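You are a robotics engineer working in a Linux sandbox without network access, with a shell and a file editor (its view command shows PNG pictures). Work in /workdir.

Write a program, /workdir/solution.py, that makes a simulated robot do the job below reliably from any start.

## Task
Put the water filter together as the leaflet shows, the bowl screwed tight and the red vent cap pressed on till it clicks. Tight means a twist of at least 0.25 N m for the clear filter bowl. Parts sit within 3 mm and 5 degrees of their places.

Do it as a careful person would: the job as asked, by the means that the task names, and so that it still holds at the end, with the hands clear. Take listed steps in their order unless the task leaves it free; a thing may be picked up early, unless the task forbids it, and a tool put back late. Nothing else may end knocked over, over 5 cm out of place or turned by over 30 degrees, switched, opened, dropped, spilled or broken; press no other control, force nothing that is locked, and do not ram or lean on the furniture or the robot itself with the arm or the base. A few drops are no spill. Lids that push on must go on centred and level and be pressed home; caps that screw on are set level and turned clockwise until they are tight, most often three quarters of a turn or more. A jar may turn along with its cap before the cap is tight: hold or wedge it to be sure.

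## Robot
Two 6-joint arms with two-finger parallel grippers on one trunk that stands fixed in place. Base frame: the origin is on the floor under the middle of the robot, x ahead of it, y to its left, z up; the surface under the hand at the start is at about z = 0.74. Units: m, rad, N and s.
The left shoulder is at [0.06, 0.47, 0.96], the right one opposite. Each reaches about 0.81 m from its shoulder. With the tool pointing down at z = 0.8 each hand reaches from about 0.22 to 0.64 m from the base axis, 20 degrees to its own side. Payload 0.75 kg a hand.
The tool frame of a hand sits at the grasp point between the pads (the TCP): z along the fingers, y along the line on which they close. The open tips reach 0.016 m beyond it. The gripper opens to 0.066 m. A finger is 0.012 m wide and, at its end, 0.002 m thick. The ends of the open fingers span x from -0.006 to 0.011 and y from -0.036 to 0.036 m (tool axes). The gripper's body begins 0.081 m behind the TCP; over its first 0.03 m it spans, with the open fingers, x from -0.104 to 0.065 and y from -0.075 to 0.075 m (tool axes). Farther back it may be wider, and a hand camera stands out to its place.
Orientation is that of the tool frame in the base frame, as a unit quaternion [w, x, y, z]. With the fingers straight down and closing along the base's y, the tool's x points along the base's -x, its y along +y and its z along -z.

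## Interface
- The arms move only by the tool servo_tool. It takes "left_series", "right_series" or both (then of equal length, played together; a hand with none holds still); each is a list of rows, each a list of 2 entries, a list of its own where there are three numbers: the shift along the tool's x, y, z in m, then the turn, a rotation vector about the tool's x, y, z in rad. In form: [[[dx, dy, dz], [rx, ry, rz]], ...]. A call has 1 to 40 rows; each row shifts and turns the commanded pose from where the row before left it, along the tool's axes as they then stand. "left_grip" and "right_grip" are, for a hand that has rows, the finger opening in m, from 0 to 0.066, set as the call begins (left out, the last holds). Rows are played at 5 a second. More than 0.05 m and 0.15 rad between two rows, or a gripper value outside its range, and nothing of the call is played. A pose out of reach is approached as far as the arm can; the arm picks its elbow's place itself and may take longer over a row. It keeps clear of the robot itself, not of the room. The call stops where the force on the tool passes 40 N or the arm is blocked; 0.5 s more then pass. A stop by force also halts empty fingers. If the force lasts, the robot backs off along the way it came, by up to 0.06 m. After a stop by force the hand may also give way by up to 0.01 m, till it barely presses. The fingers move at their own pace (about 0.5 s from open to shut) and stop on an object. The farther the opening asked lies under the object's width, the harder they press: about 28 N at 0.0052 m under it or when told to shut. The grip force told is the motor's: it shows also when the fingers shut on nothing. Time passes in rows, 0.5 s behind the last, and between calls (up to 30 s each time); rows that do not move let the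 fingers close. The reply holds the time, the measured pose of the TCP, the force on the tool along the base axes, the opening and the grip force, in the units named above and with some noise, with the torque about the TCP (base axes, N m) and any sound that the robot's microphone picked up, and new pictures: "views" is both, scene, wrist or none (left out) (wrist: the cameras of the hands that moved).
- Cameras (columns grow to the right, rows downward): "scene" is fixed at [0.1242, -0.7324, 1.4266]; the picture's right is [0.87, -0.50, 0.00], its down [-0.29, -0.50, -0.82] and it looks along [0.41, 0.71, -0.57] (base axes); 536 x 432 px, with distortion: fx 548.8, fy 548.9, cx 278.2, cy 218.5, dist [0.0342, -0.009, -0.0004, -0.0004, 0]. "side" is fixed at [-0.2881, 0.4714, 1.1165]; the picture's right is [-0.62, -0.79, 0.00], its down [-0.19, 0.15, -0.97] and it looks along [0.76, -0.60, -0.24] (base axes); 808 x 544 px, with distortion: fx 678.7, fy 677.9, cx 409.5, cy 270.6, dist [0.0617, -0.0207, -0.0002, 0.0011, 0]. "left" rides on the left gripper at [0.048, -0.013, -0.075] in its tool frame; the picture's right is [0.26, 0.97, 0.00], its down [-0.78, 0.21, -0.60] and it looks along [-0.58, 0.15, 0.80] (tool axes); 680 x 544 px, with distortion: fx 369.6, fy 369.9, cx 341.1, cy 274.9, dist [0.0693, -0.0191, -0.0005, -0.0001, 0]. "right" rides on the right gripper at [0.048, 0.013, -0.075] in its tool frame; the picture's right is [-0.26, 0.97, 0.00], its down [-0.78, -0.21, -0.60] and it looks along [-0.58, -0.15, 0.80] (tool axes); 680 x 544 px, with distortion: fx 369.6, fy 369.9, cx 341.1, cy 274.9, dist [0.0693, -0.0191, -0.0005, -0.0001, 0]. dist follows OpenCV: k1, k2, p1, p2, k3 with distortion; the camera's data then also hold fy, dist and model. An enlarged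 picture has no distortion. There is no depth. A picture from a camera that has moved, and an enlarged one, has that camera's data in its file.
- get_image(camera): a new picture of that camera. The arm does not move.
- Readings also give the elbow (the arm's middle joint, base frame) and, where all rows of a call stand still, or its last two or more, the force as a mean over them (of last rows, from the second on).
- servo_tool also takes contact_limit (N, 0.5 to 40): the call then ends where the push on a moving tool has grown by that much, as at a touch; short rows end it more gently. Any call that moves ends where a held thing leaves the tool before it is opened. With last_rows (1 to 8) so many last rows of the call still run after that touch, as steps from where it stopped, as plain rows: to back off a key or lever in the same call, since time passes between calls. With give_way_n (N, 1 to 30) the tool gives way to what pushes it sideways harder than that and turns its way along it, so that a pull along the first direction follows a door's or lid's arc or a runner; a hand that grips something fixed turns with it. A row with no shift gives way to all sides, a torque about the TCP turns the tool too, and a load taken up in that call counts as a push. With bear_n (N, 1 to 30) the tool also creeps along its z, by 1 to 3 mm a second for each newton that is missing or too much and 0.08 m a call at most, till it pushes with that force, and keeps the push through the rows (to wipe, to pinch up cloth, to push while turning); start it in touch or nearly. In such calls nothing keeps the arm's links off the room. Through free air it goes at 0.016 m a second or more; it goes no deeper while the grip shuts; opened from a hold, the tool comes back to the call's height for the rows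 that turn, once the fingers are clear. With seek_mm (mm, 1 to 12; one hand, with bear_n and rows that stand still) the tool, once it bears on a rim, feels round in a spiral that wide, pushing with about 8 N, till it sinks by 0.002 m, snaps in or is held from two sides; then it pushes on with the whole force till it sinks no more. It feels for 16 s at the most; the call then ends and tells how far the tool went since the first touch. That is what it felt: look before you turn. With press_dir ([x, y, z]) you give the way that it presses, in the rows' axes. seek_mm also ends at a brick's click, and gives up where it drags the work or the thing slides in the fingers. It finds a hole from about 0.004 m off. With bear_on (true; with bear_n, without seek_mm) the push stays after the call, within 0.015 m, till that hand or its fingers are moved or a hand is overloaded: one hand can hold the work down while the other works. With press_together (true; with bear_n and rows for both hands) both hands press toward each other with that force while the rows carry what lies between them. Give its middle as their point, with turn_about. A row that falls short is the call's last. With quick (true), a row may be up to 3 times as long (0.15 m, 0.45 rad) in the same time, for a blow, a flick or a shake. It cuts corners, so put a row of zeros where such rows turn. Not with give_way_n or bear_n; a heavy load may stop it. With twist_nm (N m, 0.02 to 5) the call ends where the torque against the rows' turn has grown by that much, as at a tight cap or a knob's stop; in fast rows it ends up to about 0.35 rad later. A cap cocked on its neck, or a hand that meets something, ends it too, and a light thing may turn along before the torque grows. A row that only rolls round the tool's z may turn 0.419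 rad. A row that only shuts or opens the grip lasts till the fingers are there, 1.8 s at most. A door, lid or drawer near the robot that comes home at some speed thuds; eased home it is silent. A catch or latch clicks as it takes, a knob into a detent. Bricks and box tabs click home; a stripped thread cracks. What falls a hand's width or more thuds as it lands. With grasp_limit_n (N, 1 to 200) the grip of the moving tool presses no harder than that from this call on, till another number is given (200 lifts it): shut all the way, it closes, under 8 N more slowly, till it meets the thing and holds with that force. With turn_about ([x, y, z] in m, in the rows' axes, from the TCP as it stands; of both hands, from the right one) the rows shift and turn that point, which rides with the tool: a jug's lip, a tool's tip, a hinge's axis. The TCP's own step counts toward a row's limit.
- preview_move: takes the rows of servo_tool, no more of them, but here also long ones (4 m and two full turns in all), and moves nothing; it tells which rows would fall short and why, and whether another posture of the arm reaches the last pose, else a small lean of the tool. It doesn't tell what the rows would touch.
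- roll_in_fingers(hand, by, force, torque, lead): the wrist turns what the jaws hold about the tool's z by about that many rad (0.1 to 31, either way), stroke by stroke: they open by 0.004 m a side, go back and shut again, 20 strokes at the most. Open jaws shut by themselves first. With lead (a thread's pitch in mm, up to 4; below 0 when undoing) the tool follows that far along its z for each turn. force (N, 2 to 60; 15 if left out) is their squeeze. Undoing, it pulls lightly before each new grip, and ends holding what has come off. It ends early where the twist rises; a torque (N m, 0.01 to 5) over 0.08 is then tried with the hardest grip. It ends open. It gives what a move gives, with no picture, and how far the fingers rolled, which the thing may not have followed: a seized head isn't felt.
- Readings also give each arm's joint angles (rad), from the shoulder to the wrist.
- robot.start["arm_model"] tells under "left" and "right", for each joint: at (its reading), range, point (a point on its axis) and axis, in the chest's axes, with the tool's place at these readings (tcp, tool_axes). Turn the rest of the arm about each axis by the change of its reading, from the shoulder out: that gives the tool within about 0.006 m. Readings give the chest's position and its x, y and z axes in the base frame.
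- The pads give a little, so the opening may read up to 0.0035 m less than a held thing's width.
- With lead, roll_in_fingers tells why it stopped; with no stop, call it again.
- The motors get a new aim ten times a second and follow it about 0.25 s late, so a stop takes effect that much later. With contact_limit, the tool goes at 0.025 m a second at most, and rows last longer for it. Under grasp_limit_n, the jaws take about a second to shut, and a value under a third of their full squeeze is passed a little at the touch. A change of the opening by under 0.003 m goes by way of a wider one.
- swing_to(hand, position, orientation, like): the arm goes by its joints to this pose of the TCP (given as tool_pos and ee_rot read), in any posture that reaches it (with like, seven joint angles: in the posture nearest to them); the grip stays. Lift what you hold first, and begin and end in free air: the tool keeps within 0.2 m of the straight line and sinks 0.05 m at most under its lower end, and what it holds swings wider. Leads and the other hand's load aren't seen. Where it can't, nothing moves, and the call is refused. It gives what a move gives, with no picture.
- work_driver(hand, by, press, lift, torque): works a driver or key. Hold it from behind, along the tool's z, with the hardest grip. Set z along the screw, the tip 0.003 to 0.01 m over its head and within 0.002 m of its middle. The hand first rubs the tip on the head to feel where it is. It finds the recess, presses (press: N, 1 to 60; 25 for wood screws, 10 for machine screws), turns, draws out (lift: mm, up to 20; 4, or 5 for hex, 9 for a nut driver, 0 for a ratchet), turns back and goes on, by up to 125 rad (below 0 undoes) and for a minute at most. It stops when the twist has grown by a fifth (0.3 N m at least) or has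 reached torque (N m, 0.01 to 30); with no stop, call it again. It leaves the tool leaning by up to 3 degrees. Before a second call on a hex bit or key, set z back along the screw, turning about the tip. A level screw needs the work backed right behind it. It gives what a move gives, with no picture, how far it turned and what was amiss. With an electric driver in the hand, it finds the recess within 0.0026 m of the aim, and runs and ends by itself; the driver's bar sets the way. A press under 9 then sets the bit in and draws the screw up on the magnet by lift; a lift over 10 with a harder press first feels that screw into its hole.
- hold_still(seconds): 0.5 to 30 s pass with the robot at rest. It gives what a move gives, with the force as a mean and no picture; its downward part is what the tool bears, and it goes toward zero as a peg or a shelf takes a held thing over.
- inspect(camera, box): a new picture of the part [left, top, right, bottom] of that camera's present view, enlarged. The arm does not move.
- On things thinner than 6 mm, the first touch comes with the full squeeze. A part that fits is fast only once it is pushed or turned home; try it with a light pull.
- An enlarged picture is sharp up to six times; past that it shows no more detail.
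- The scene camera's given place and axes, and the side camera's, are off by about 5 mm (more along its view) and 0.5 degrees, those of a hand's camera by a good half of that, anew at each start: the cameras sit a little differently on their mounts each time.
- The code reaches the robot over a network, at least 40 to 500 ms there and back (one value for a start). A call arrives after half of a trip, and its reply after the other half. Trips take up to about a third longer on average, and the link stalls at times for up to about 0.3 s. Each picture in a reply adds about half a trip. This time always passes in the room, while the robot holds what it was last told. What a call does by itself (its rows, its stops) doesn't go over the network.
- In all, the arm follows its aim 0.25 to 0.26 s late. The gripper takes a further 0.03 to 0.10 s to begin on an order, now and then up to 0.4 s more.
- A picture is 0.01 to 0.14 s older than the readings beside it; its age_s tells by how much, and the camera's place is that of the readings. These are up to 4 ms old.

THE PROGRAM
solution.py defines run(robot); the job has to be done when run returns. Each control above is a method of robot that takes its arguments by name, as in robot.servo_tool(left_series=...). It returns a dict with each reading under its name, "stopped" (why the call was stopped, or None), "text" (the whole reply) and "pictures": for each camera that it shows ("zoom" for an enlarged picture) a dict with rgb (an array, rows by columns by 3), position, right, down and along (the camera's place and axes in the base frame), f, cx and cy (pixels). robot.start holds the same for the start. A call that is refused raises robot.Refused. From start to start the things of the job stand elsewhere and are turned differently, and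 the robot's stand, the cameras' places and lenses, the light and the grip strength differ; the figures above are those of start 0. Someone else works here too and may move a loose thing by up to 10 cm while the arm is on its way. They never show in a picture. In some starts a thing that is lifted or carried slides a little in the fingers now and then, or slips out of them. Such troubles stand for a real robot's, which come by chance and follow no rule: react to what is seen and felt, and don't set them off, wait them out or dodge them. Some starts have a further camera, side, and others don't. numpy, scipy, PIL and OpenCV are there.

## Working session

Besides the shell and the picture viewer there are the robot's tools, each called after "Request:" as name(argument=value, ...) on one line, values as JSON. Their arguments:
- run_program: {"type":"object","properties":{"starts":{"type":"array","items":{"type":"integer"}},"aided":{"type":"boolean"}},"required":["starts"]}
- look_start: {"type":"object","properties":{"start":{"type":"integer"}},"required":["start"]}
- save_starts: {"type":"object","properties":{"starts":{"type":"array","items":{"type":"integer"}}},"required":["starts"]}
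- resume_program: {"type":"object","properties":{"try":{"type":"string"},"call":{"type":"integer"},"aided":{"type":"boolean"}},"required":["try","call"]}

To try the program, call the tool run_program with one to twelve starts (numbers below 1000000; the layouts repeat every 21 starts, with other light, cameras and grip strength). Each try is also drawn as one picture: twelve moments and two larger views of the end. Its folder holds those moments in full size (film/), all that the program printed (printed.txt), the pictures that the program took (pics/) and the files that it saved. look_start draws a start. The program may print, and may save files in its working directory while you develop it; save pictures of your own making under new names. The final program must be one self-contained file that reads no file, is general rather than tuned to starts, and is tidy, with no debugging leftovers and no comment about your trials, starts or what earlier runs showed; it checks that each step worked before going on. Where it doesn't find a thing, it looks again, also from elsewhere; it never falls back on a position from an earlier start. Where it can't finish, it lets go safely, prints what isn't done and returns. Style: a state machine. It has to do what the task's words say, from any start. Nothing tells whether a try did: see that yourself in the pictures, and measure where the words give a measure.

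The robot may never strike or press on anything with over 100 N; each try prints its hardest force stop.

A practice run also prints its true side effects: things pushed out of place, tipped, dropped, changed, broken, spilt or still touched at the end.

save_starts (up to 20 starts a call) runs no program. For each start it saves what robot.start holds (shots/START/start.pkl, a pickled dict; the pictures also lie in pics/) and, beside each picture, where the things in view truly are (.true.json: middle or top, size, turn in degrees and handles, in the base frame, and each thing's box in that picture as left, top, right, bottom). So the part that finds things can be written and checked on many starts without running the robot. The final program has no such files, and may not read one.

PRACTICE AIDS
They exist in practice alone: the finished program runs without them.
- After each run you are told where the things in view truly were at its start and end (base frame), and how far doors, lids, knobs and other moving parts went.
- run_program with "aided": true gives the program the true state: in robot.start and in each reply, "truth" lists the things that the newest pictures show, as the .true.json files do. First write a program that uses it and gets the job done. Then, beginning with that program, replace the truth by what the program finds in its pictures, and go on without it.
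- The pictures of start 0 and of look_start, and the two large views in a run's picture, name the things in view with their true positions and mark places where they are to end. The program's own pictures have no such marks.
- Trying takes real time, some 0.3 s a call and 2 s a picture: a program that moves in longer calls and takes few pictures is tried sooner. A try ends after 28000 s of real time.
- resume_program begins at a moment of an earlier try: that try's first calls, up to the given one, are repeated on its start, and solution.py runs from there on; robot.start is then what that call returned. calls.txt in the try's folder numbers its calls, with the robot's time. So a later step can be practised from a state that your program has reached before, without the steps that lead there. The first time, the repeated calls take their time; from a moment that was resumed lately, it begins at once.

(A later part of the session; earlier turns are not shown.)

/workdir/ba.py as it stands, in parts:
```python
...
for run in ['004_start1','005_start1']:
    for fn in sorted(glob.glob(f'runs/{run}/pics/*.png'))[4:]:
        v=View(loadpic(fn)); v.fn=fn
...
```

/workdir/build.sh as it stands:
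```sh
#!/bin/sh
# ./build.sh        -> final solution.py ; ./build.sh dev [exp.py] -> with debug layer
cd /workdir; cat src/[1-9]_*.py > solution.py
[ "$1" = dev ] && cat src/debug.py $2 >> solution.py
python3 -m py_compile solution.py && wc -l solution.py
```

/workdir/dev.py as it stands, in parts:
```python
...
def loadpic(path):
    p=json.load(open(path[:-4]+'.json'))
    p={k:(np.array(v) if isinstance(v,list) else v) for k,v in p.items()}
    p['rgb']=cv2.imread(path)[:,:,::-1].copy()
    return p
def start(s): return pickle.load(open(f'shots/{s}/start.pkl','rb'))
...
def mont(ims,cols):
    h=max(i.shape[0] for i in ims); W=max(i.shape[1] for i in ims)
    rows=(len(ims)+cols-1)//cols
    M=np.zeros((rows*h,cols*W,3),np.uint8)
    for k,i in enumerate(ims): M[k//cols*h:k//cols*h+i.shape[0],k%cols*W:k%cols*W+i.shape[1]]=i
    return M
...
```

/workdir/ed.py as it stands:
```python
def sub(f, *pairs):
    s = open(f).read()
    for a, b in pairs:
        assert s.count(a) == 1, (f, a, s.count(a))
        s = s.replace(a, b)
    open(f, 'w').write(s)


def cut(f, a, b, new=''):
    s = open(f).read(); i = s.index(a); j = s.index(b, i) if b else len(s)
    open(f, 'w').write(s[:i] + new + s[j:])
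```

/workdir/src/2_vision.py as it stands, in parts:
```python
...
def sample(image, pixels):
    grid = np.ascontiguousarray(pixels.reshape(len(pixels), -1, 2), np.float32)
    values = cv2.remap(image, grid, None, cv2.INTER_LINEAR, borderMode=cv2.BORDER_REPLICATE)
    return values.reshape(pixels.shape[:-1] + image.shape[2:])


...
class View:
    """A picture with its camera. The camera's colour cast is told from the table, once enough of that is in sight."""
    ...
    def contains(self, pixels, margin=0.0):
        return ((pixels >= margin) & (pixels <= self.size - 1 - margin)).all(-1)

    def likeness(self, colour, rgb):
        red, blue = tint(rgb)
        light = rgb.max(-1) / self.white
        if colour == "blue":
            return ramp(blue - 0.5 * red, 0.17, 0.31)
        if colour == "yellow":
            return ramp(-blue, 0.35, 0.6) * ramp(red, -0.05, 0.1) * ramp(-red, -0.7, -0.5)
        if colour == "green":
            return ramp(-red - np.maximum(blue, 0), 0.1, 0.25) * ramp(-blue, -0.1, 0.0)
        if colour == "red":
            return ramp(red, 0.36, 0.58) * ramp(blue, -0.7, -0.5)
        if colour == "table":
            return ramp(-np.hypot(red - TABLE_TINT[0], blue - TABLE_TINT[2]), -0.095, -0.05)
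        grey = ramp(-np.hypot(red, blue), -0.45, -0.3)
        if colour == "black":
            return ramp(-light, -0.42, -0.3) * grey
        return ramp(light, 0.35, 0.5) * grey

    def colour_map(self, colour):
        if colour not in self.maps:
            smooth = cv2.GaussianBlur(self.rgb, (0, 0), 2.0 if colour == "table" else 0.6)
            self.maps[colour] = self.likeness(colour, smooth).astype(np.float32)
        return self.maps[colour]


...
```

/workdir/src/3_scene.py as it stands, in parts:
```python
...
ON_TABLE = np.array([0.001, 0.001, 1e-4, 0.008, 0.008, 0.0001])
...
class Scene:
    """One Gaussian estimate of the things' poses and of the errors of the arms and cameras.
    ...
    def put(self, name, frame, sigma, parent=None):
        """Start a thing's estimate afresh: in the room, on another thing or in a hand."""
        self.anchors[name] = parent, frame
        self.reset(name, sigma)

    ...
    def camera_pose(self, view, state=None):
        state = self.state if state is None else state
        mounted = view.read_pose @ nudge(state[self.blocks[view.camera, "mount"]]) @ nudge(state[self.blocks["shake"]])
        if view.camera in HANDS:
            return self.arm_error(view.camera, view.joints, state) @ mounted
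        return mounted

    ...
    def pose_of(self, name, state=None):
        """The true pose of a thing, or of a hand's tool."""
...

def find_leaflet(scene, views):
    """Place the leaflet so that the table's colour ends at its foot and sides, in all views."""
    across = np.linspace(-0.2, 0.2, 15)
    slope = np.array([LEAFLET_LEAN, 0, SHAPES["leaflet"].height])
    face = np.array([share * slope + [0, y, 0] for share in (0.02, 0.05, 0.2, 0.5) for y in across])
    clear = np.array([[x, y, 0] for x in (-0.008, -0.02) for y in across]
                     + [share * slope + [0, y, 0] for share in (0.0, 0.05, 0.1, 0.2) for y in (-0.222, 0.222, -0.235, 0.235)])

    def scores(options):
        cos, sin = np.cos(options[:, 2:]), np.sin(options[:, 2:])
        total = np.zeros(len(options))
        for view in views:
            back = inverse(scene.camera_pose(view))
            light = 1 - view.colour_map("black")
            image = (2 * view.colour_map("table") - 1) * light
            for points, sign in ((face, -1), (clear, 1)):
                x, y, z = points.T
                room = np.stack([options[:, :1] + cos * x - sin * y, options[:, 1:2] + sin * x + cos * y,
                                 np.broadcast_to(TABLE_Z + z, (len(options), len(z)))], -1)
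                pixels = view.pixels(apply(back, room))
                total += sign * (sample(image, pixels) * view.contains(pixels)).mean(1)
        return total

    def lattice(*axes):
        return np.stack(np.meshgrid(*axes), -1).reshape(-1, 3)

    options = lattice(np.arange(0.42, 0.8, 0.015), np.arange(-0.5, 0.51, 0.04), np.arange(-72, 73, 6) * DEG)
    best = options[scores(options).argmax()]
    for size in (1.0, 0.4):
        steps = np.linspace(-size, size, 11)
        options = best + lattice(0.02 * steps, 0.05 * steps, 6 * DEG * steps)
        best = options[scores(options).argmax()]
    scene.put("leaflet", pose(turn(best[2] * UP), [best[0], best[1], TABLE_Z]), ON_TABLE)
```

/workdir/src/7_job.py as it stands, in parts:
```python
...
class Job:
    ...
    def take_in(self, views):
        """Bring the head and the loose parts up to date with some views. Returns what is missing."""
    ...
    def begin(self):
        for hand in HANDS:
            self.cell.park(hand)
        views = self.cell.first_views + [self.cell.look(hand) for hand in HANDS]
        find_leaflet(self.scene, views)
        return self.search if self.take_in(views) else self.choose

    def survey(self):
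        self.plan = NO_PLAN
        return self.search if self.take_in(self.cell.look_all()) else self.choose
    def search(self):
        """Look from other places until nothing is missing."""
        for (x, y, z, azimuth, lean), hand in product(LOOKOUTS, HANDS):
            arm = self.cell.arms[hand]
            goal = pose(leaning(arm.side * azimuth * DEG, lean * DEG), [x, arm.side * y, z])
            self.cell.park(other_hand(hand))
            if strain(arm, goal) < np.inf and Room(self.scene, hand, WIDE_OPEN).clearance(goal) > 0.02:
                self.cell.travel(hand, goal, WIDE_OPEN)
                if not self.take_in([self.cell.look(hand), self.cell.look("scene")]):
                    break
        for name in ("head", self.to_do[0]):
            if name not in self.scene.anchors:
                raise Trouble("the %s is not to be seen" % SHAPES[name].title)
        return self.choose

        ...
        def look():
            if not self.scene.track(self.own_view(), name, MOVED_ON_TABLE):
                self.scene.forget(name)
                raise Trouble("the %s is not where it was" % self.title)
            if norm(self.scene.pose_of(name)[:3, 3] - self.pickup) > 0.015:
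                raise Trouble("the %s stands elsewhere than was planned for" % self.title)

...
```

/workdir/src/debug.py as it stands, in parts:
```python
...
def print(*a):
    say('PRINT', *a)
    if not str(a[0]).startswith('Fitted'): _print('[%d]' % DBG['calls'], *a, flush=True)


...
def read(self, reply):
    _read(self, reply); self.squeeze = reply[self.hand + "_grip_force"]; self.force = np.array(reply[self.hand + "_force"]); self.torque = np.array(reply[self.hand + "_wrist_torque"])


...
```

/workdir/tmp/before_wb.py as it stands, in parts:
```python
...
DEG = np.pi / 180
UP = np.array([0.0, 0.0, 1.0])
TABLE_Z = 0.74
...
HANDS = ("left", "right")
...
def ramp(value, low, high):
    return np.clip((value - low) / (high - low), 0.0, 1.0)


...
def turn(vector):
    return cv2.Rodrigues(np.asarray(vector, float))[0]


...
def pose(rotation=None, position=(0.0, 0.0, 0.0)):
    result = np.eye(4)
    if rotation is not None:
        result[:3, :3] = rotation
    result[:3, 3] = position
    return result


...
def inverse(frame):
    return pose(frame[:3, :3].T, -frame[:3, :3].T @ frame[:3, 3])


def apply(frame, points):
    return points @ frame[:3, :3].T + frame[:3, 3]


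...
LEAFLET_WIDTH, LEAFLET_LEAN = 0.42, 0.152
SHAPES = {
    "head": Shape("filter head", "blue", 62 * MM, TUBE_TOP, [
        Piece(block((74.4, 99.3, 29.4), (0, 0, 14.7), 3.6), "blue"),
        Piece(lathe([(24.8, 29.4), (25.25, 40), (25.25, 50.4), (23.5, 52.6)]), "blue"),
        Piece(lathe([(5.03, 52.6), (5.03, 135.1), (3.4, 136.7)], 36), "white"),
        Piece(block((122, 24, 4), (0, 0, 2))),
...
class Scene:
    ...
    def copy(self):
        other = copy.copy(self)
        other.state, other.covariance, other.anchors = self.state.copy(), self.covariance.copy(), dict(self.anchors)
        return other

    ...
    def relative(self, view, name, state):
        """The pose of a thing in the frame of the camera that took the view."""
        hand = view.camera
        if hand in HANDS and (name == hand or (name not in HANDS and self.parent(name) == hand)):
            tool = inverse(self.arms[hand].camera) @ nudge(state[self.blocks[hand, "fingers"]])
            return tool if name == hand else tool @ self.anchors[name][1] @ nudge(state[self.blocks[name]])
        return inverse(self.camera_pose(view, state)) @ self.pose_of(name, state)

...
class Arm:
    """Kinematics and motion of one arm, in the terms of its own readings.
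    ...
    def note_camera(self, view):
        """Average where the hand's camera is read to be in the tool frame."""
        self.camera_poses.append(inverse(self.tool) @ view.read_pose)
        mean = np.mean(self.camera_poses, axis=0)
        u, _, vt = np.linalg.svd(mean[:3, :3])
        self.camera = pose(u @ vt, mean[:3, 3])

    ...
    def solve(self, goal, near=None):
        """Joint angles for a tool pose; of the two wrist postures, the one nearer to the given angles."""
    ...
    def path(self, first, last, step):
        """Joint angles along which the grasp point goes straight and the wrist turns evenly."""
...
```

View /workdir/tmp/a.png

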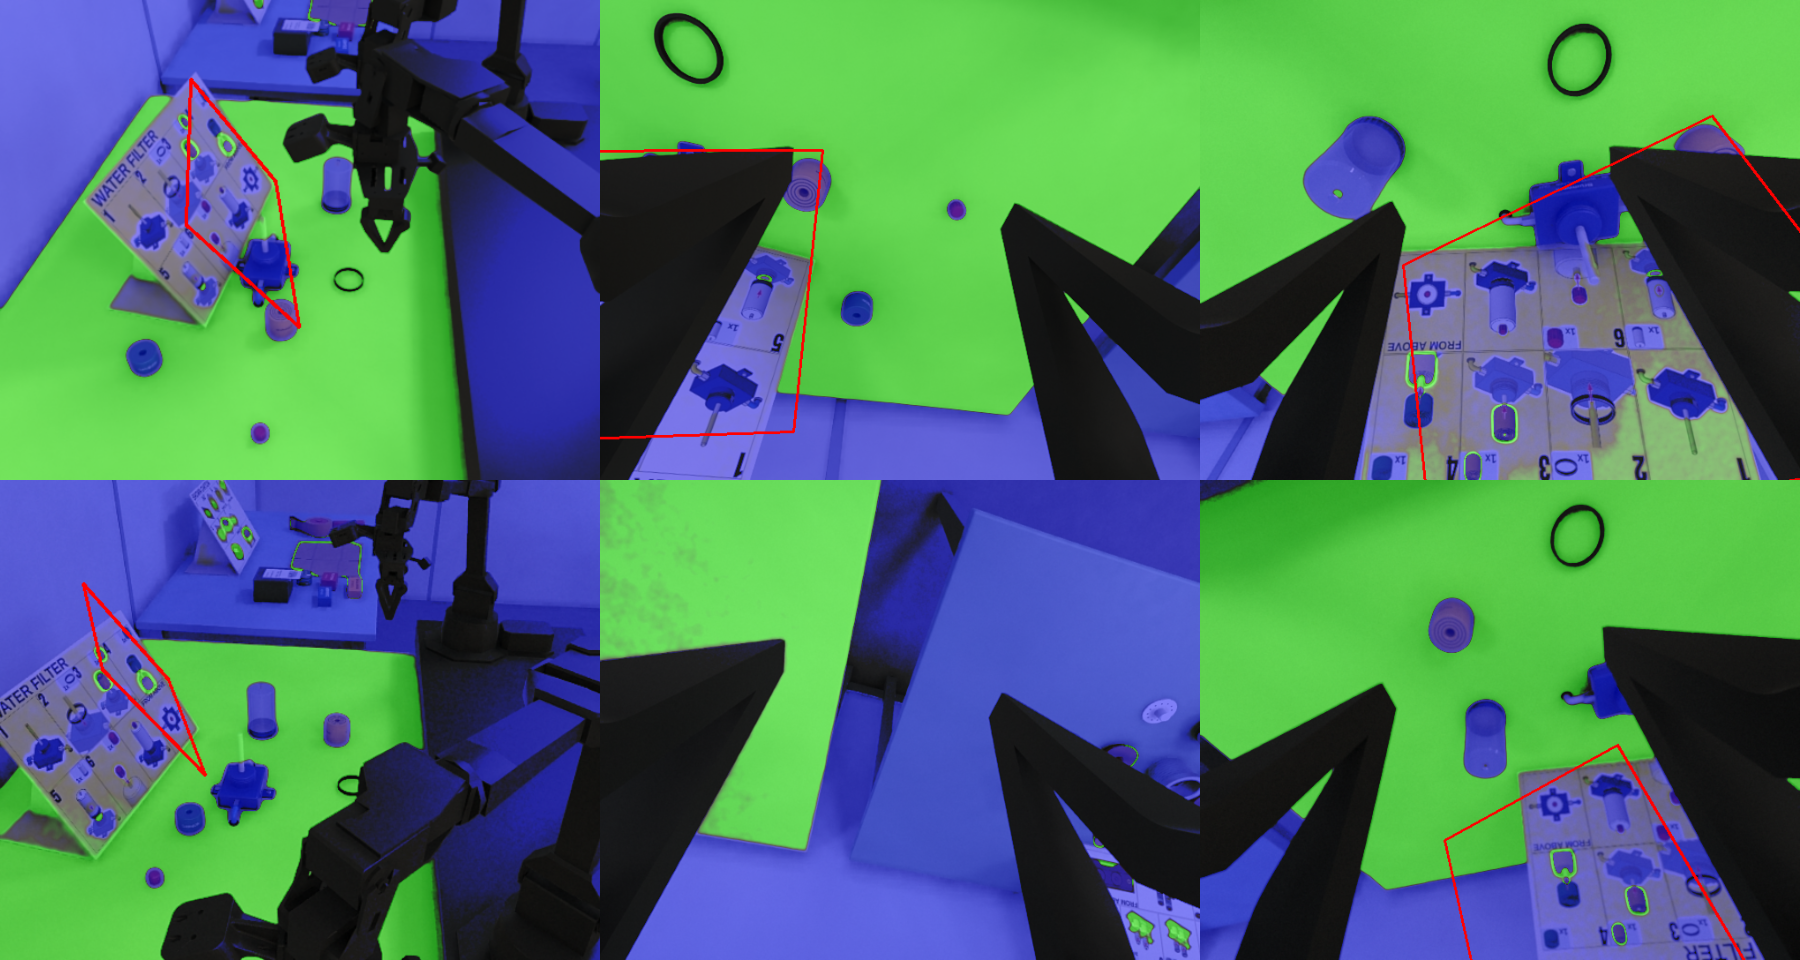

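```bash
cd /workdir && cat > tmp/p.py <<'E'
from ed import *
cut('src/3_scene.py','def find_leaflet(scene, views):',None,'''def find_leaflet(scene, views):
    """Place the leaflet so that paper gives way to table at its foot and sides, in all views."""
    across = np.linspace(-0.2, 0.2, 15)
    slope = np.array([LEAFLET_LEAN, 0, SHAPES["leaflet"].height])
    face = np.array([share * slope + [0, y, 0] for share in (0.02, 0.05, 0.2, 0.5, 0.9) for y in across])
    sides = (-0.222, 0.222, -0.235, 0.235)
    clear = np.array([[x, y, 0] for x in (-0.008, -0.02) for y in across]
                     + [share * slope + [0, y, 0] for share in (0.0, 0.05, 0.1, 0.2) for y in sides])
    images = [view.colour_map("table") - (1 - view.colour_map("table")) * view.colour_map("paper") for view in views]

    def scores(options):
        cos, sin = np.cos(options[:, 2:]), np.sin(options[:, 2:])
        total = np.zeros(len(options))
        for points, sign in ((face, -1), (clear, 1)):
            x, y, z = points.T
            room = np.stack([options[:, :1] + cos * x - sin * y, options[:, 1:2] + sin * x + cos * y,
                             np.broadcast_to(TABLE_Z + z, (len(options), len(z)))], -1)
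            for view, image in zip(views, images):
                pixels = view.pixels(apply(inverse(scene.camera_pose(view)), room))
                total += sign * (sample(image, pixels) * view.contains(pixels)).mean(1)
        return total

    def lattice(*axes):
        return np.stack(np.meshgrid(*axes), -1).reshape(-1, 3)

    options = lattice(np.arange(0.42, 0.8, 0.015), np.arange(-0.5, 0.51, 0.04), np.arange(-72, 73, 6) * DEG)
    for count, size in ((40, 0.6), (8, 0.3), (1, 0.15)):
        steps = np.linspace(-size, size, 5)
        best = options[np.argsort(-scores(options))[:count]]
        options = (best[:, None] + lattice(0.015 * steps, 0.04 * steps, 6 * DEG * steps)).reshape(-1, 3)
    x, y, yaw = options[scores(options).argmax()]
    scene.put("leaflet", pose(turn(yaw * UP), [x, y, TABLE_Z]), ON_TABLE)
''')
sub('src/2_vision.py',('''        grey = ramp(-np.hypot(red, blue), -0.45, -0.3)
''','''        if colour == "paper":
            return ramp(-np.hypot(red, blue), -0.25, -0.15) * ramp(light, 0.45, 0.65)
        grey = ramp(-np.hypot(red, blue), -0.45, -0.3)
'''),('2.0 if colour == "table" else 0.6','2.0 if colour in ("table", "paper") else 0.6'))
E
cat ed.py; python3 tmp/p.py; cat > t18.py <<'E'
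from dev import *
import sys,time,os
exec(''.join(open(f).read() for f in sorted(glob.glob('src/[1-5]_*.py'))))
class R: pass
S=sorted(int(s) for s in os.listdir('shots') if s.isdigit())
S=[s for s in S if s%21%2==int(sys.argv[1])]
for lay in range(21):
  out=[]
  for s in S:
    if s%21!=lay: continue
    r=R(); r.start=start(s); arms={h:Arm(r,h,[]) for h in HANDS}; sc=Scene(arms)
    V={c:View(c,p,arms[c].joints if c in arms else None) for c,p in r.start['pictures'].items()}
    for h in HANDS: arms[h].note_camera(V[h])
    vs=[V[c] for c in ('scene','left','right')]
    t0=time.time(); find_leaflet(sc,vs); L=sc.pose_of('leaflet')
    out.append('%d:(%.0f %.0f %.0f)'%(s,L[0,3]*1e3,L[1,3]*1e3,np.arctan2(L[1,0],L[0,0])/DEG))
  if out: print(lay,' '.join(out),'%.1fs'%(time.time()-t0),flush=True)
E
(OMP_NUM_THREADS=1 python3 t18.py 0 > tmp/a0.txt &  OMP_NUM_THREADS=1 python3 t18.py 1 > tmp/a1.txt; wait); sort -n tmp/a0.txt tmp/a1.txt
```

```text
def sub(f, *pairs):
    s = open(f).read()
    for a, b in pairs:
        assert s.count(a) == 1, (f, a, s.count(a))
        s = s.replace(a, b)
    open(f, 'w').write(s)


def cut(f, a, b, new=''):
    s = open(f).read(); i = s.index(a); j = s.index(b, i) if b else len(s)
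    open(f, 'w').write(s[:i] + new + s[j:])
0 0:(669 -131 9) 21:(652 -88 7) 1008:(667 -88 6) 1029:(657 -97 6) 20055:(659 -100 6) 300069:(666 -100 7) 1.9s
1 1:(660 -72 -4) 22:(669 -60 -4) 1009:(664 -57 -4) 1030:(671 -51 -4) 20056:(659 -53 -5) 300070:(662 -60 -5) 1.5s
2 2:(624 -94 2) 23:(635 -88 0) 1010:(634 -94 2) 1031:(630 -94 2) 20057:(628 -88 3) 300071:(629 -91 4) 1.3s
3 3:(698 -60 -7) 24:(704 -54 -7) 1011:(695 -57 -8) 1032:(692 -48 -9) 20058:(691 -51 -8) 300072:(707 -51 -7) 1.6s
4 4:(719 76 15) 25:(732 88 16) 1012:(719 72 15) 1033:(714 70 16) 20059:(734 82 17) 300073:(717 67 15) 1.1s
5 5:(638 -143 -8) 26:(631 -150 -6) 1013:(635 -146 -7) 1034:(634 -152 -6) 300074:(639 -125 -7) 1.5s
6 6:(699 20 -7) 27:(697 32 -10) 1014:(696 48 -10) 1035:(698 32 -9) 20040:(696 26 -12) 300075:(706 14 -5) 1.5s
7 7:(641 48 15) 28:(656 51 16) 1015:(661 51 15) 1036:(651 57 15) 20041:(665 57 15) 300076:(656 48 15) 1.6s
8 8:(671 -36 7) 29:(695 -24 -2) 1016:(711 -17 -2) 1037:(655 -17 8) 20042:(694 -14 -1) 300077:(697 1 -2) 1.1s
9 9:(719 20 -2) 30:(728 1 5) 1017:(729 14 -2) 1038:(731 10 -1) 20043:(728 30 -0) 300078:(723 8 0) 1.1s
10 10:(669 -2 -3) 31:(671 1 -5) 1018:(680 4 -4) 1039:(672 4 -7) 20044:(671 14 -7) 300079:(673 -17 2) 1.3s
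11 11:(594 -44 -8) 32:(576 -41 -6) 1019:(598 -54 -7) 20045:(585 -32 -8) 1.3s
12 12:(676 2 -9) 33:(673 2 -13) 1020:(678 2 -7) 20046:(674 4 -10) 300060:(673 4 -12) 1.3s
13 13:(668 97 0) 34:(679 84 0) 1000:(671 96 1) 1021:(669 94 2) 20047:(671 88 0) 300061:(671 103 0) 1.1s
14 14:(579 -113 -9) 35:(581 -112 -9) 1001:(566 -125 -7) 1022:(579 -97 -12) 20048:(578 -100 -13) 300062:(572 -96 -9) 1.4s
15 15:(665 -30 5) 36:(668 -27 5) 1002:(665 -30 5) 1023:(654 -36 6) 20049:(671 -36 7) 300063:(670 -26 5) 1.8s
16 16:(655 23 -10) 37:(658 23 -11) 1003:(656 39 -11) 1024:(676 47 -19) 20050:(671 36 -19) 300064:(687 29 -18) 1.5s
17 17:(660 -44 -21) 38:(654 -44 -21) 1004:(691 -20 -30) 1025:(654 -20 -22) 20051:(654 -20 -23) 300065:(662 -29 -21) 1.6s
18 18:(611 -340 -59) 39:(626 -340 -58) 1005:(618 -328 -58) 1026:(633 -328 -61) 20052:(624 -340 -58) 300066:(629 -324 -60) 1.3s
19 19:(701 66 -15) 1006:(696 54 -11) 1027:(700 57 -10) 20053:(708 -186 29) 300067:(702 57 -10) 1.3s
20 20:(606 152 -2) 1007:(601 134 2) 1028:(585 139 1) 20054:(596 152 2) 300068:(596 124 2) 1.4s
```

```bash
cd /workdir && ls runs/045_start1003/pics | head -14; cat runs/045_start1003/pics/003_left.json | head -c 700; echo; head -8 runs/045_start1003/calls.txt | cut -c1-200; ls -d runs/*/ | wc -l; cat src/debug.py
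```

```text
000_left.json
000_left.png
000_right.json
000_right.png
000_scene.json
000_scene.png
000_side.json
000_side.png
006_left.json
006_left.png
007_right.json
007_right.png
011_left.json
011_left.png

1 1.3 s swing_to
2 3.7 s servo_tool
3 4.5 s swing_to
4 7.7 s servo_tool
5 8.4 s servo_tool
6 9.3 s servo_tool
7 37.2 s servo_tool
8 40.6 s servo_tool
65


# ================================================================ DEV LAYER
import pickle, time
np.set_printoptions(precision=4, suppress=True, linewidth=200)
DBG = dict(n=0, robot=None, calls=0, clock=0, truth={}, draw=True, log=[])
TKEY = dict(ring='black', yellow='yellow', green='green', bowl='clear', cap='red')


_print = print


def say(*a):
    with open('log.txt', 'a') as f: _print('[%3d %5.1f]' % (DBG['calls'], DBG['clock']), *a, file=f)


def print(*a):
    say('PRINT', *a)
    if not str(a[0]).startswith('Fitted'): _print('[%d]' % DBG['calls'], *a, flush=True)


class Spy:
    def __init__(self, robot):
        self._r = robot; self.start = robot.start; self.Refused = robot.Refused; self._note(robot.start)

    def _note(self, reply):
        DBG['clock'] = reply.get('clock', DBG['clock'])
        for t in reply.get('truth') or []:
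            if isinstance(t, dict): DBG['truth'][t['name'].split()[0]] = dict(t, call=DBG['calls'])

    def __getattr__(self, name):
        f = getattr(self._r, name)
        def call(**kw):
            r = f(**kw); DBG['calls'] += 1; self._note(r); DBG['last'] = r
            extra = [l for l in r['text'].split('\n') if not l.startswith(('clock', 'left_', 'right_', 'chest', 'truth', 'left joints allow', 'right joints allow', 'stops so far'))]
            if name not in ('get_image', 'inspect') and (r['stopped'] or any(extra)): say('   !!', name, [l[:110] for l in extra])
            return r
        return call


_read = Arm.read


def read(self, reply):
    _read(self, reply); self.squeeze = reply[self.hand + "_grip_force"]; self.force = np.array(reply[self.hand + "_force"]); self.torque = np.array(reply[self.hand + "_wrist_torque"])


Arm.read = read
_recognise = Scene.recognise


def recognise(self, views, name, *a):
    DBG['quiet'] = True; t = time.process_time()
    try: ok = _recognise(self, views, name, *a)
    finally: DBG['quiet'] = False
    say('   recognise', name, ok, 'cpu %.1f' % (time.process_time() - t))
    for v in views: self.copy().observe(v, name)
    return ok


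Scene.recognise = recognise
_measure, _accept, _observe = Scene.measure, Scene.accept, Scene.observe


def dbg_draw(scene, view, name, pieces, before, ok, text):
    im = view.rgb.astype(np.uint8)[:, :, ::-1].copy()
    pieces = pieces or (BOWL_ON_HEAD if (name, scene.parent(name)) == ('bowl', 'head') else SHAPES[name].pieces)
    others, masks = ([], []) if name in HANDS else (scene.surroundings(view, name), scene.finger_masks(view))
    pts = []
    for frame, col in ((before, (0, 160, 255)), (scene.relative(view, name, scene.state), (0, 255, 0) if ok else (0, 0, 255))):
        for o in trace(view, pieces, frame, others, masks):
            for p in o.pixels[::2]: cv2.circle(im, (int(p[0] * 8), int(p[1] * 8)), 6, col, -1, cv2.LINE_AA, 3); pts.append(p)
    if not pts: return
    if view.camera in HANDS: im = im[::-1, ::-1].copy()
    cv2.putText(im, text, (4, 16), 0, .5, (255, 255, 255), 3); cv2.putText(im, text, (4, 16), 0, .5, (0, 0, 0), 1)
    DBG['n'] += 1
    cv2.imwrite('d%03d_%03d_%s_%s.jpg' % (DBG['calls'], DBG['n'], view.camera, name), im, [1, 85])


def observe(self, view, name, *a, **kw):
    before = self.relative(view, name, self.state); got = []
    def spy(s, *b, **k):
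        r = _measure(s, *b, **k); got.append(r); return r
    Scene.measure = spy
    try: ok = _observe(self, view, name, *a, **kw)
    finally: Scene.measure = _measure
    if got and got[0] and not DBG.get('quiet'):
        f = got[0][0]
        text = '%s %s%s %s sup %.2f n %d sur %.1f d(mm) %s rot %.1f' % (name, view.camera, '*' if not view.dist.any() else '', 'ok' if ok else 'NO', f.support, f.count, f.surprise, np.round(f.change[3:] / MM, 1), norm(f.change[:2]) / DEG)
        say('     obs', text)
        if DBG['draw']: dbg_draw(self, view, name, kw.get('pieces') or (a[0] if len(a) > 0 else None), before, ok, text)
    return ok


Scene.observe = observe


def report(cell, name):
    P = cell.scene.pose_of(name); c = apply(P, np.array([0, 0, SHAPES[name].height / 2])); t = DBG['truth'].get(TKEY.get(name))
    s = '%s est %s tilt %.1f' % (name, np.round(c / MM, 1), tilt_of(P) / DEG)
    if 'head' in cell.scene.anchors and name != 'head': s += ' foot-head %s' % np.round((P[:3, 3] - cell.scene.pose_of('head')[:3, 3]) / MM, 1)
    if t: s += ' | true(%d) %s tilt %s yaw %s' % (t['call'], np.round(np.array(t['centre']) / MM), t['tilt'], t['yaw'])
    say('  >>', s)


_move = Cell.move


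def move(self, hand, *goals, **kw):
    r = _move(self, hand, *goals, **kw); goal = goals[-1]; T = self.scene.pose_of(hand); arm = self.arms[hand]
    say('   mv', hand, 'to', np.round(goal[:3, 3] / MM), 'err', np.round((T[:3, 3] - goal[:3, 3]) / MM, 1), 'deg', np.round(turn_vector(T[:3, :3] @ goal[:3, :3].T) / DEG, 1),
        'b', np.round(arm.bias / MM, 1), 'F', np.round(arm.force).astype(int), 'M', np.round(arm.torque, 2), 'op %.1f/%.0f' % (arm.opening / MM, arm.squeeze))
    return r


Cell.move = move
_travel = Cell.travel


def travel(self, hand, goal, *a, **kw):
    t = time.process_time(); r = _travel(self, hand, goal, *a, **kw); T = self.scene.pose_of(hand); arm = self.arms[hand]
    say('   travel', hand, 'q', np.round(arm.joints, 2), 'op %.1f' % (arm.opening / MM), 'cpu %.1f' % (time.process_time() - t))
    return r


Cell.travel = travel
_push = Arm.push


def push(self, force, **kw):
    before = self.tool; r = _push(self, force, **kw)
    if force: say('   push', force, 'moved', np.round((self.tool - before)[:3, 3] / MM, 1), 'deg', np.round(turn_vector(self.tool[:3, :3] @ before[:3, :3].T) / DEG, 1), 'F', self.force, 'M', self.torque)
    return r


Arm.push = push
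_fit_outline = fit_outline


def measure(self, view, name, pieces=None, *a, **kw):
    r = _measure0(self, view, name, pieces, *a, **kw)
    if r and name not in HANDS and not pieces:
        DBG['log'].append(('fit', DBG['calls'], view.camera, float(view.rgb[::3, ::3].sum(dtype=float)), view.cast, name, self.relative(view, name, self.state), r[2],
                           {o: self.relative(view, o, self.state) for o in self.anchors if o != name}, self.finger_masks(view), r[0].support, r[0].change))
    return r


_measure0 = _measure; _measure = Scene.measure = measure
_run = globals().get('run')


def _state(n):
    f = getattr(Job, n)
    def g(self, *a, **k):
        p = self.plan; t = time.process_time()
        if n in STATES:
            say('STATE', n, p.name, p.hand, ('cost %.1f lean %d side %d az %d %d spot %s' % (p.cost, round(p.lean / DEG), p.side, p.pick_azimuth / DEG, p.place_azimuth / DEG, p.spot)) if n == 'approach' else '')
            keep(self.cell, '%03d_%s' % (DBG['calls'], n), job={k: vars(v) if isinstance(v, Plan) else v for k, v in vars(self).items() if k not in ('cell', 'scene', 'begin')}, state=n)
        try: r = f(self, *a, **k)
        except Trouble as e:
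            if n in STATES: say('TROUBLE in', n, e)
            raise
        if n in ('see_load', 'seen_at', 'approach', 'review') and p.name in self.scene.anchors: report(self.cell, p.name)
        if n == 'take_in':
            for o in self.to_do:
                if o in self.scene.anchors: report(self.cell, o)
            say('missing', r, 'cpu %.1f' % (time.process_time() - t))
        if n == 'turn_bowl': say('turned', round(self.turned / DEG, 1), 'short %.1f twist %.2f' % (r / DEG, r / self.arm.give()), 'M', self.arm.torque, 'F', self.arm.force, 'op %.1f' % (self.arm.opening / MM))
        if n == 'reach_round_bowl': p = self.plan; say('strokes', p.hand, 'lean', round(p.lean / DEG, 1), 'az', round(p.pick_azimuth / DEG), round(p.place_azimuth / DEG), 'q', np.round(self.arm.joints, 2))
        if n == 'choose': say('cpu %.1f' % (time.process_time() - t))
        return r
    g.__name__ = n; setattr(Job, n, g)


import re as _re
_JOB_SRC = open('/workdir/src/7_job.py').read()
STATES = [n for n, f in vars(Job).items() if callable(f) and n not in ('run', '__init__') and (_re.search(r'return [^\n]*self\.%s\b(?!\()|: self\.%s\b(?!\()|, self\.%s\)|= self\.%s\b(?!\()' % (n, n, n, n), _JOB_SRC) or n in ('begin', 'give_up'))]
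for _n in STATES + ['see_load', 'seen_at', 'take_in', 'turn_bowl', 'reach_round_bowl']: _state(_n)


def resume(robot, path, state=None):
    cell, extra = restore(robot, path); job = Job.__new__(Job); job.twist = 0.0; job.taken = None; job.pickup = np.zeros(3); vars(job).update(extra['job']); job.plan = Plan(**job.plan); job.cell, job.scene = cell, cell.scene
    if job.taken is None and job.plan.name in job.scene.anchors: job.taken = job.scene.local(job.plan.name)
    job.begin = getattr(job, state or extra['state'])
    return job


def keep(cell, tag, **extra):
    d = dict(scene={k: v for k, v in vars(cell.scene).items() if k not in ('arms', 'shaken_view')}, casts=cell.casts, first=[{k: v for k, v in vars(w).items() if k not in ('rgb', 'maps')} for w in cell.first_views], arms={h: {k: v for k, v in vars(a).items() if k != 'robot'} for h, a in cell.arms.items()},
             extra={k: vars(v) if isinstance(v, Plan) else v for k, v in extra.items()}, calls=DBG['calls'])
    pickle.dump(d, open('keep_%s.pkl' % tag, 'wb'))


def restore(robot, path):
    d = pickle.load(open(path, 'rb')); cell = Cell.__new__(Cell); cell.robot = robot; cell.casts = d['casts']; cell.arms = {}; cell.sounds = d['arms']['left']['sounds']
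    for h in HANDS: a = cell.arms[h] = Arm.__new__(Arm); vars(a).update(d['arms'][h]); a.robot = robot; a.sounds = cell.sounds
    cell.scene = Scene.__new__(Scene); cell.scene.mishaps = []; vars(cell.scene).update(d['scene']); cell.scene.arms = cell.arms; DBG['calls'] = d['calls']; cell.scene.shaken_view = None
    cell.first_views = [View.__new__(View) for w in d['first']]
    for v, w in zip(cell.first_views, d['first']): vars(v).update(w)
    return cell, d['extra']


def run(robot):
    try: (globals().get('experiment') or _run)(Spy(robot))
    finally: pickle.dump(DBG['log'], open('log.pkl', 'wb'))cat: runs/045_start1003/pics/003_left.json: No such file or directory
```

```bash
cd /workdir && cat > t19.py <<'E'
from dev import *
import sys,time,os
exec(''.join(open(f).read() for f in sorted(glob.glob('src/[1-5]_*.py'))))
ims=[]
for run in sys.argv[1:]:
    run=glob.glob('runs/'+run+'*')[0]
    k=sorted(glob.glob(run+'/keep_*_choose.pkl'))[0]; d=pickle.load(open(k,'rb')); n=d['calls']
    arms={}
    for h in HANDS: a=arms[h]=Arm.__new__(Arm); vars(a).update(d['arms'][h])
    sc=Scene.__new__(Scene); vars(sc).update(d['scene']); sc.arms=arms; sc.shaken_view=None
    fs=[f for f in sorted(glob.glob(run+'/pics/*.png')) if int(os.path.basename(f)[:3])<=n]
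    vs=[]
    for f in fs:
        c=f[:-4].split('_')[-1]; p=loadpic(f)
        if c not in('left','right','scene','side'): continue
        v=View(c,p)
        if c in HANDS: v.joints=arms[c].solve(v.read_pose@inverse(arms[c].camera))
        v.first=os.path.basename(f)[:3]=='000'; vs.append(v)
    def rep(s): L=s.pose_of('leaflet'); H=sc.pose_of('head'); return '(%.0f %.0f %.0f)'%(L[0,3]*1e3,L[1,3]*1e3,np.arctan2(L[1,0],L[0,0])/DEG)
    out=[rep(sc)]
    raw=Scene(arms); good=[v for v in vs if not(v.first and v.camera in HANDS)]
    find_leaflet(raw,good); out.append(rep(raw))
    find_leaflet(sc,[v for v in good if v.camera!='side']); out.append(rep(sc))
    find_leaflet(sc,good); out.append(rep(sc))
    print(run,int(run.split('start')[1])%21,len(good),*out,flush=True)
    for v in good[:4]:
        im=np.clip(v.rgb[...,::-1],0,255).astype(np.uint8).copy()
        pts=v.pixels(apply(sc.relative(v,'leaflet',sc.state),SHAPES['leaflet'].pieces[0].points[[0,2,6,4]]))
        cv2.polylines(im,[pts.clip(-5000,5000).astype(np.int32)],True,(0,0,255),2)
        ims.append(cv2.resize(im,(400,320)))
    while len(ims)%4: ims.append(ims[-1]*0)
cv2.imwrite('tmp/a.png',mont(ims,4))
E
OMP_NUM_THREADS=1 python3 t19.py 045_start1003 045_start1004 045_start1005 045_start1006 045_start1007 
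```

```text
runs/045_start1003 16 3 (677 40 -18) (674 41 -18) (677 44 -18) (675 42 -18)
runs/045_start1004 17 3 (664 -20 -19) (661 -11 -21) (656 -26 -22) (656 -26 -21)
runs/045_start1005 18 3 (621 -332 -58) (624 -352 -59) (630 -358 -58) (626 -355 -58)
runs/045_start1006 19 3 (680 116 -20) (675 118 -19) (698 44 -10) (697 51 -10)
runs/045_start1007 20 3 (602 136 2) (599 140 1) (597 121 2) (598 121 2)
```

View /workdir/tmp/a.png

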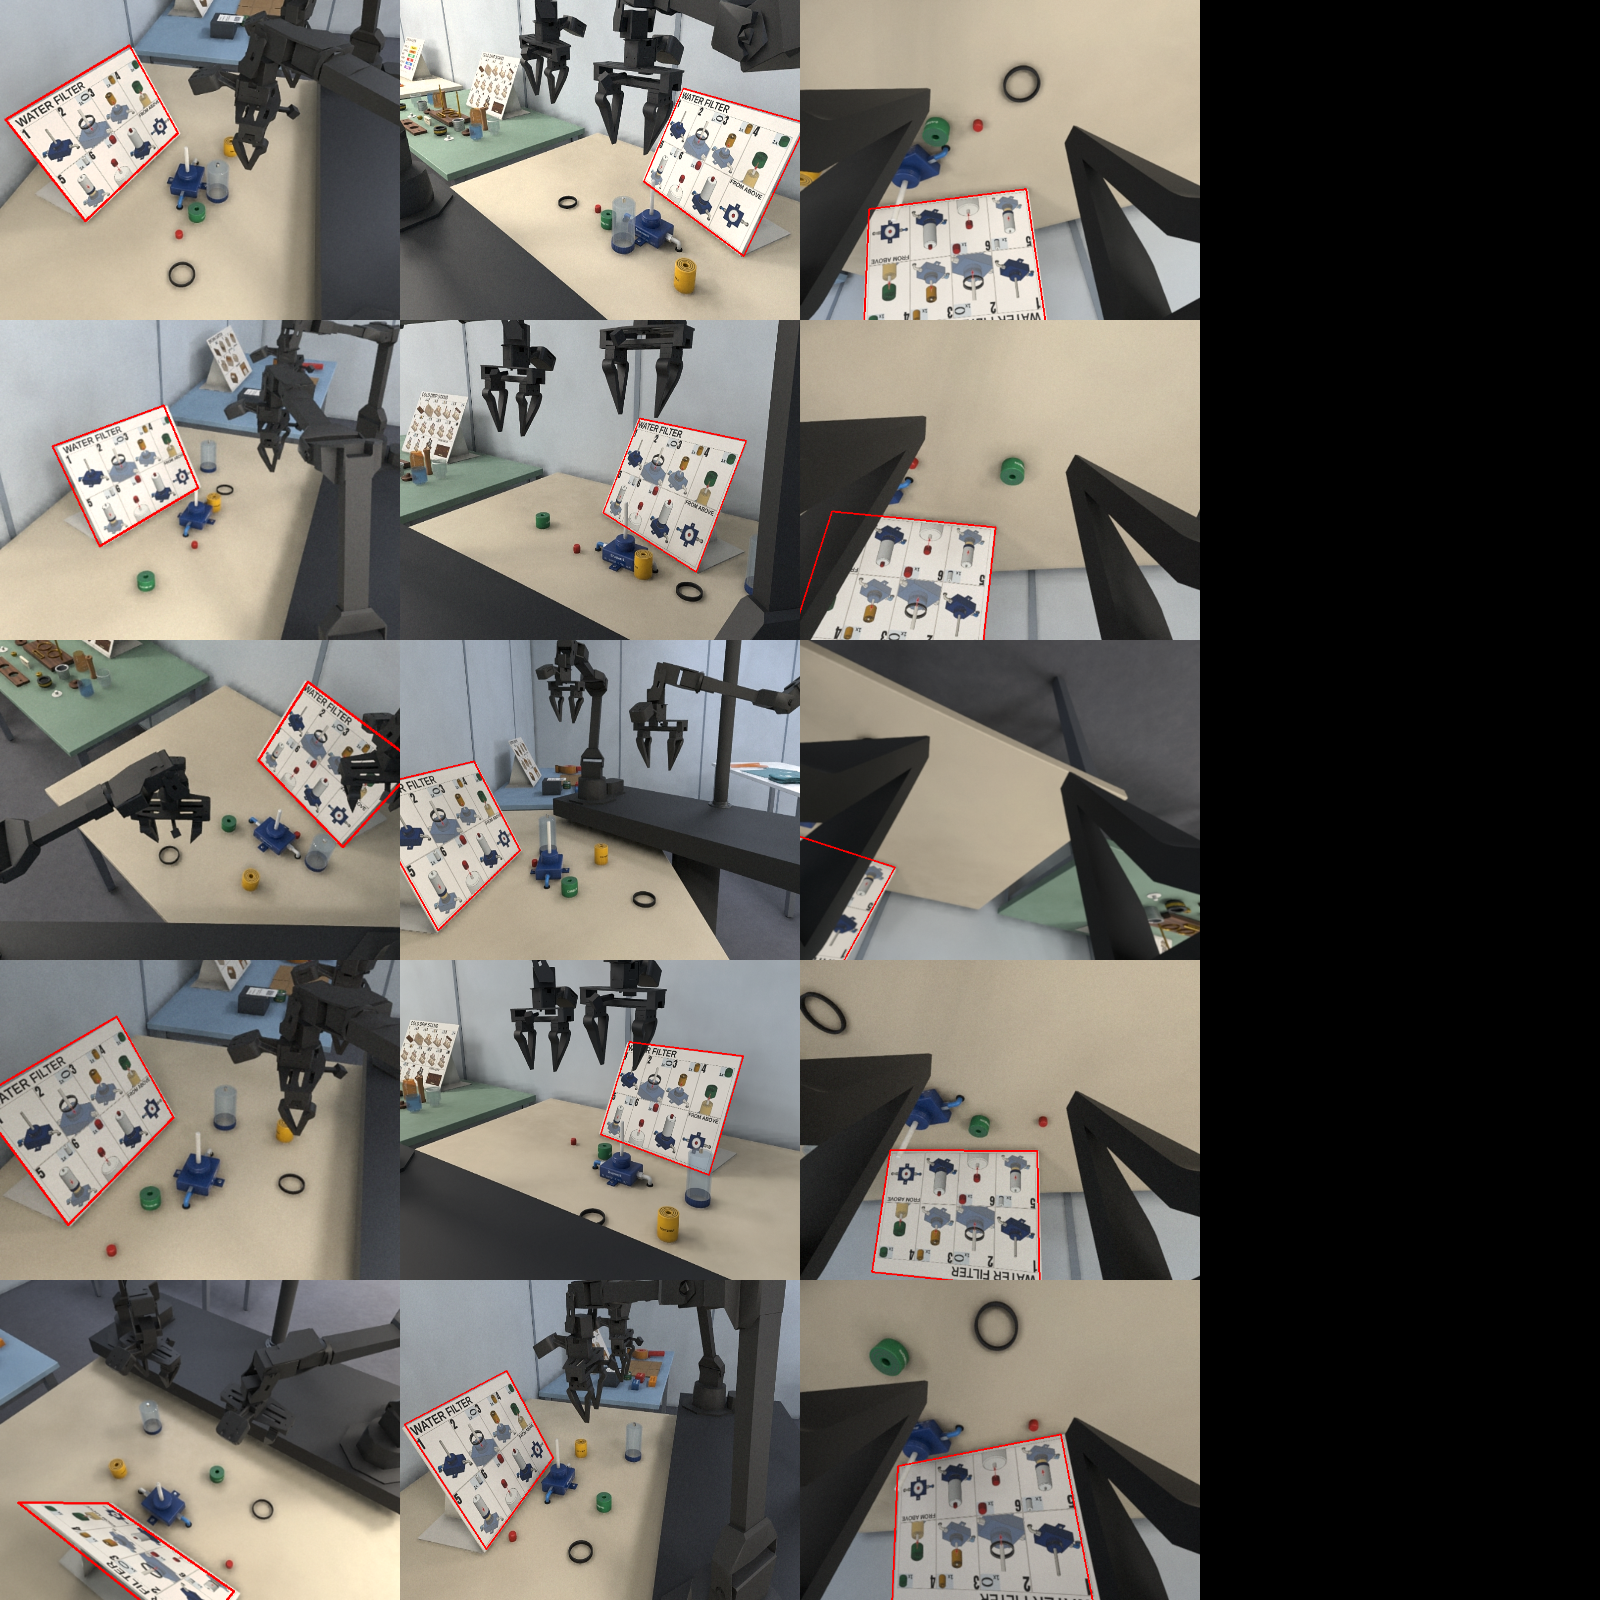

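```bash
cd /workdir && cat > tmp/p.py <<'E'
from ed import *
sub('src/7_job.py',('''        find_leaflet(self.scene, views)
        return self.search if self.take_in(views) else self.choose
''','''        find_leaflet(self.scene, views)
        missing = self.take_in(views)
        find_leaflet(self.scene, views)  # The things just found have told where the cameras truly are.
        return self.survey if missing else self.choose
'''),('''                if not self.take_in([self.cell.look(hand), self.cell.look("scene")]):
                    break
''','''                views = [self.cell.look(hand), self.cell.look("scene")]
                if "head" not in self.scene.anchors:
                    find_leaflet(self.scene, self.cell.first_views + views)
                if not self.take_in(views):
                    break
'''))
E
python3 tmp/p.py && ./build.sh dev && python3 -c "import ast;ast.parse(open('solution.py').read())"
```

```text
2269 solution.py
```

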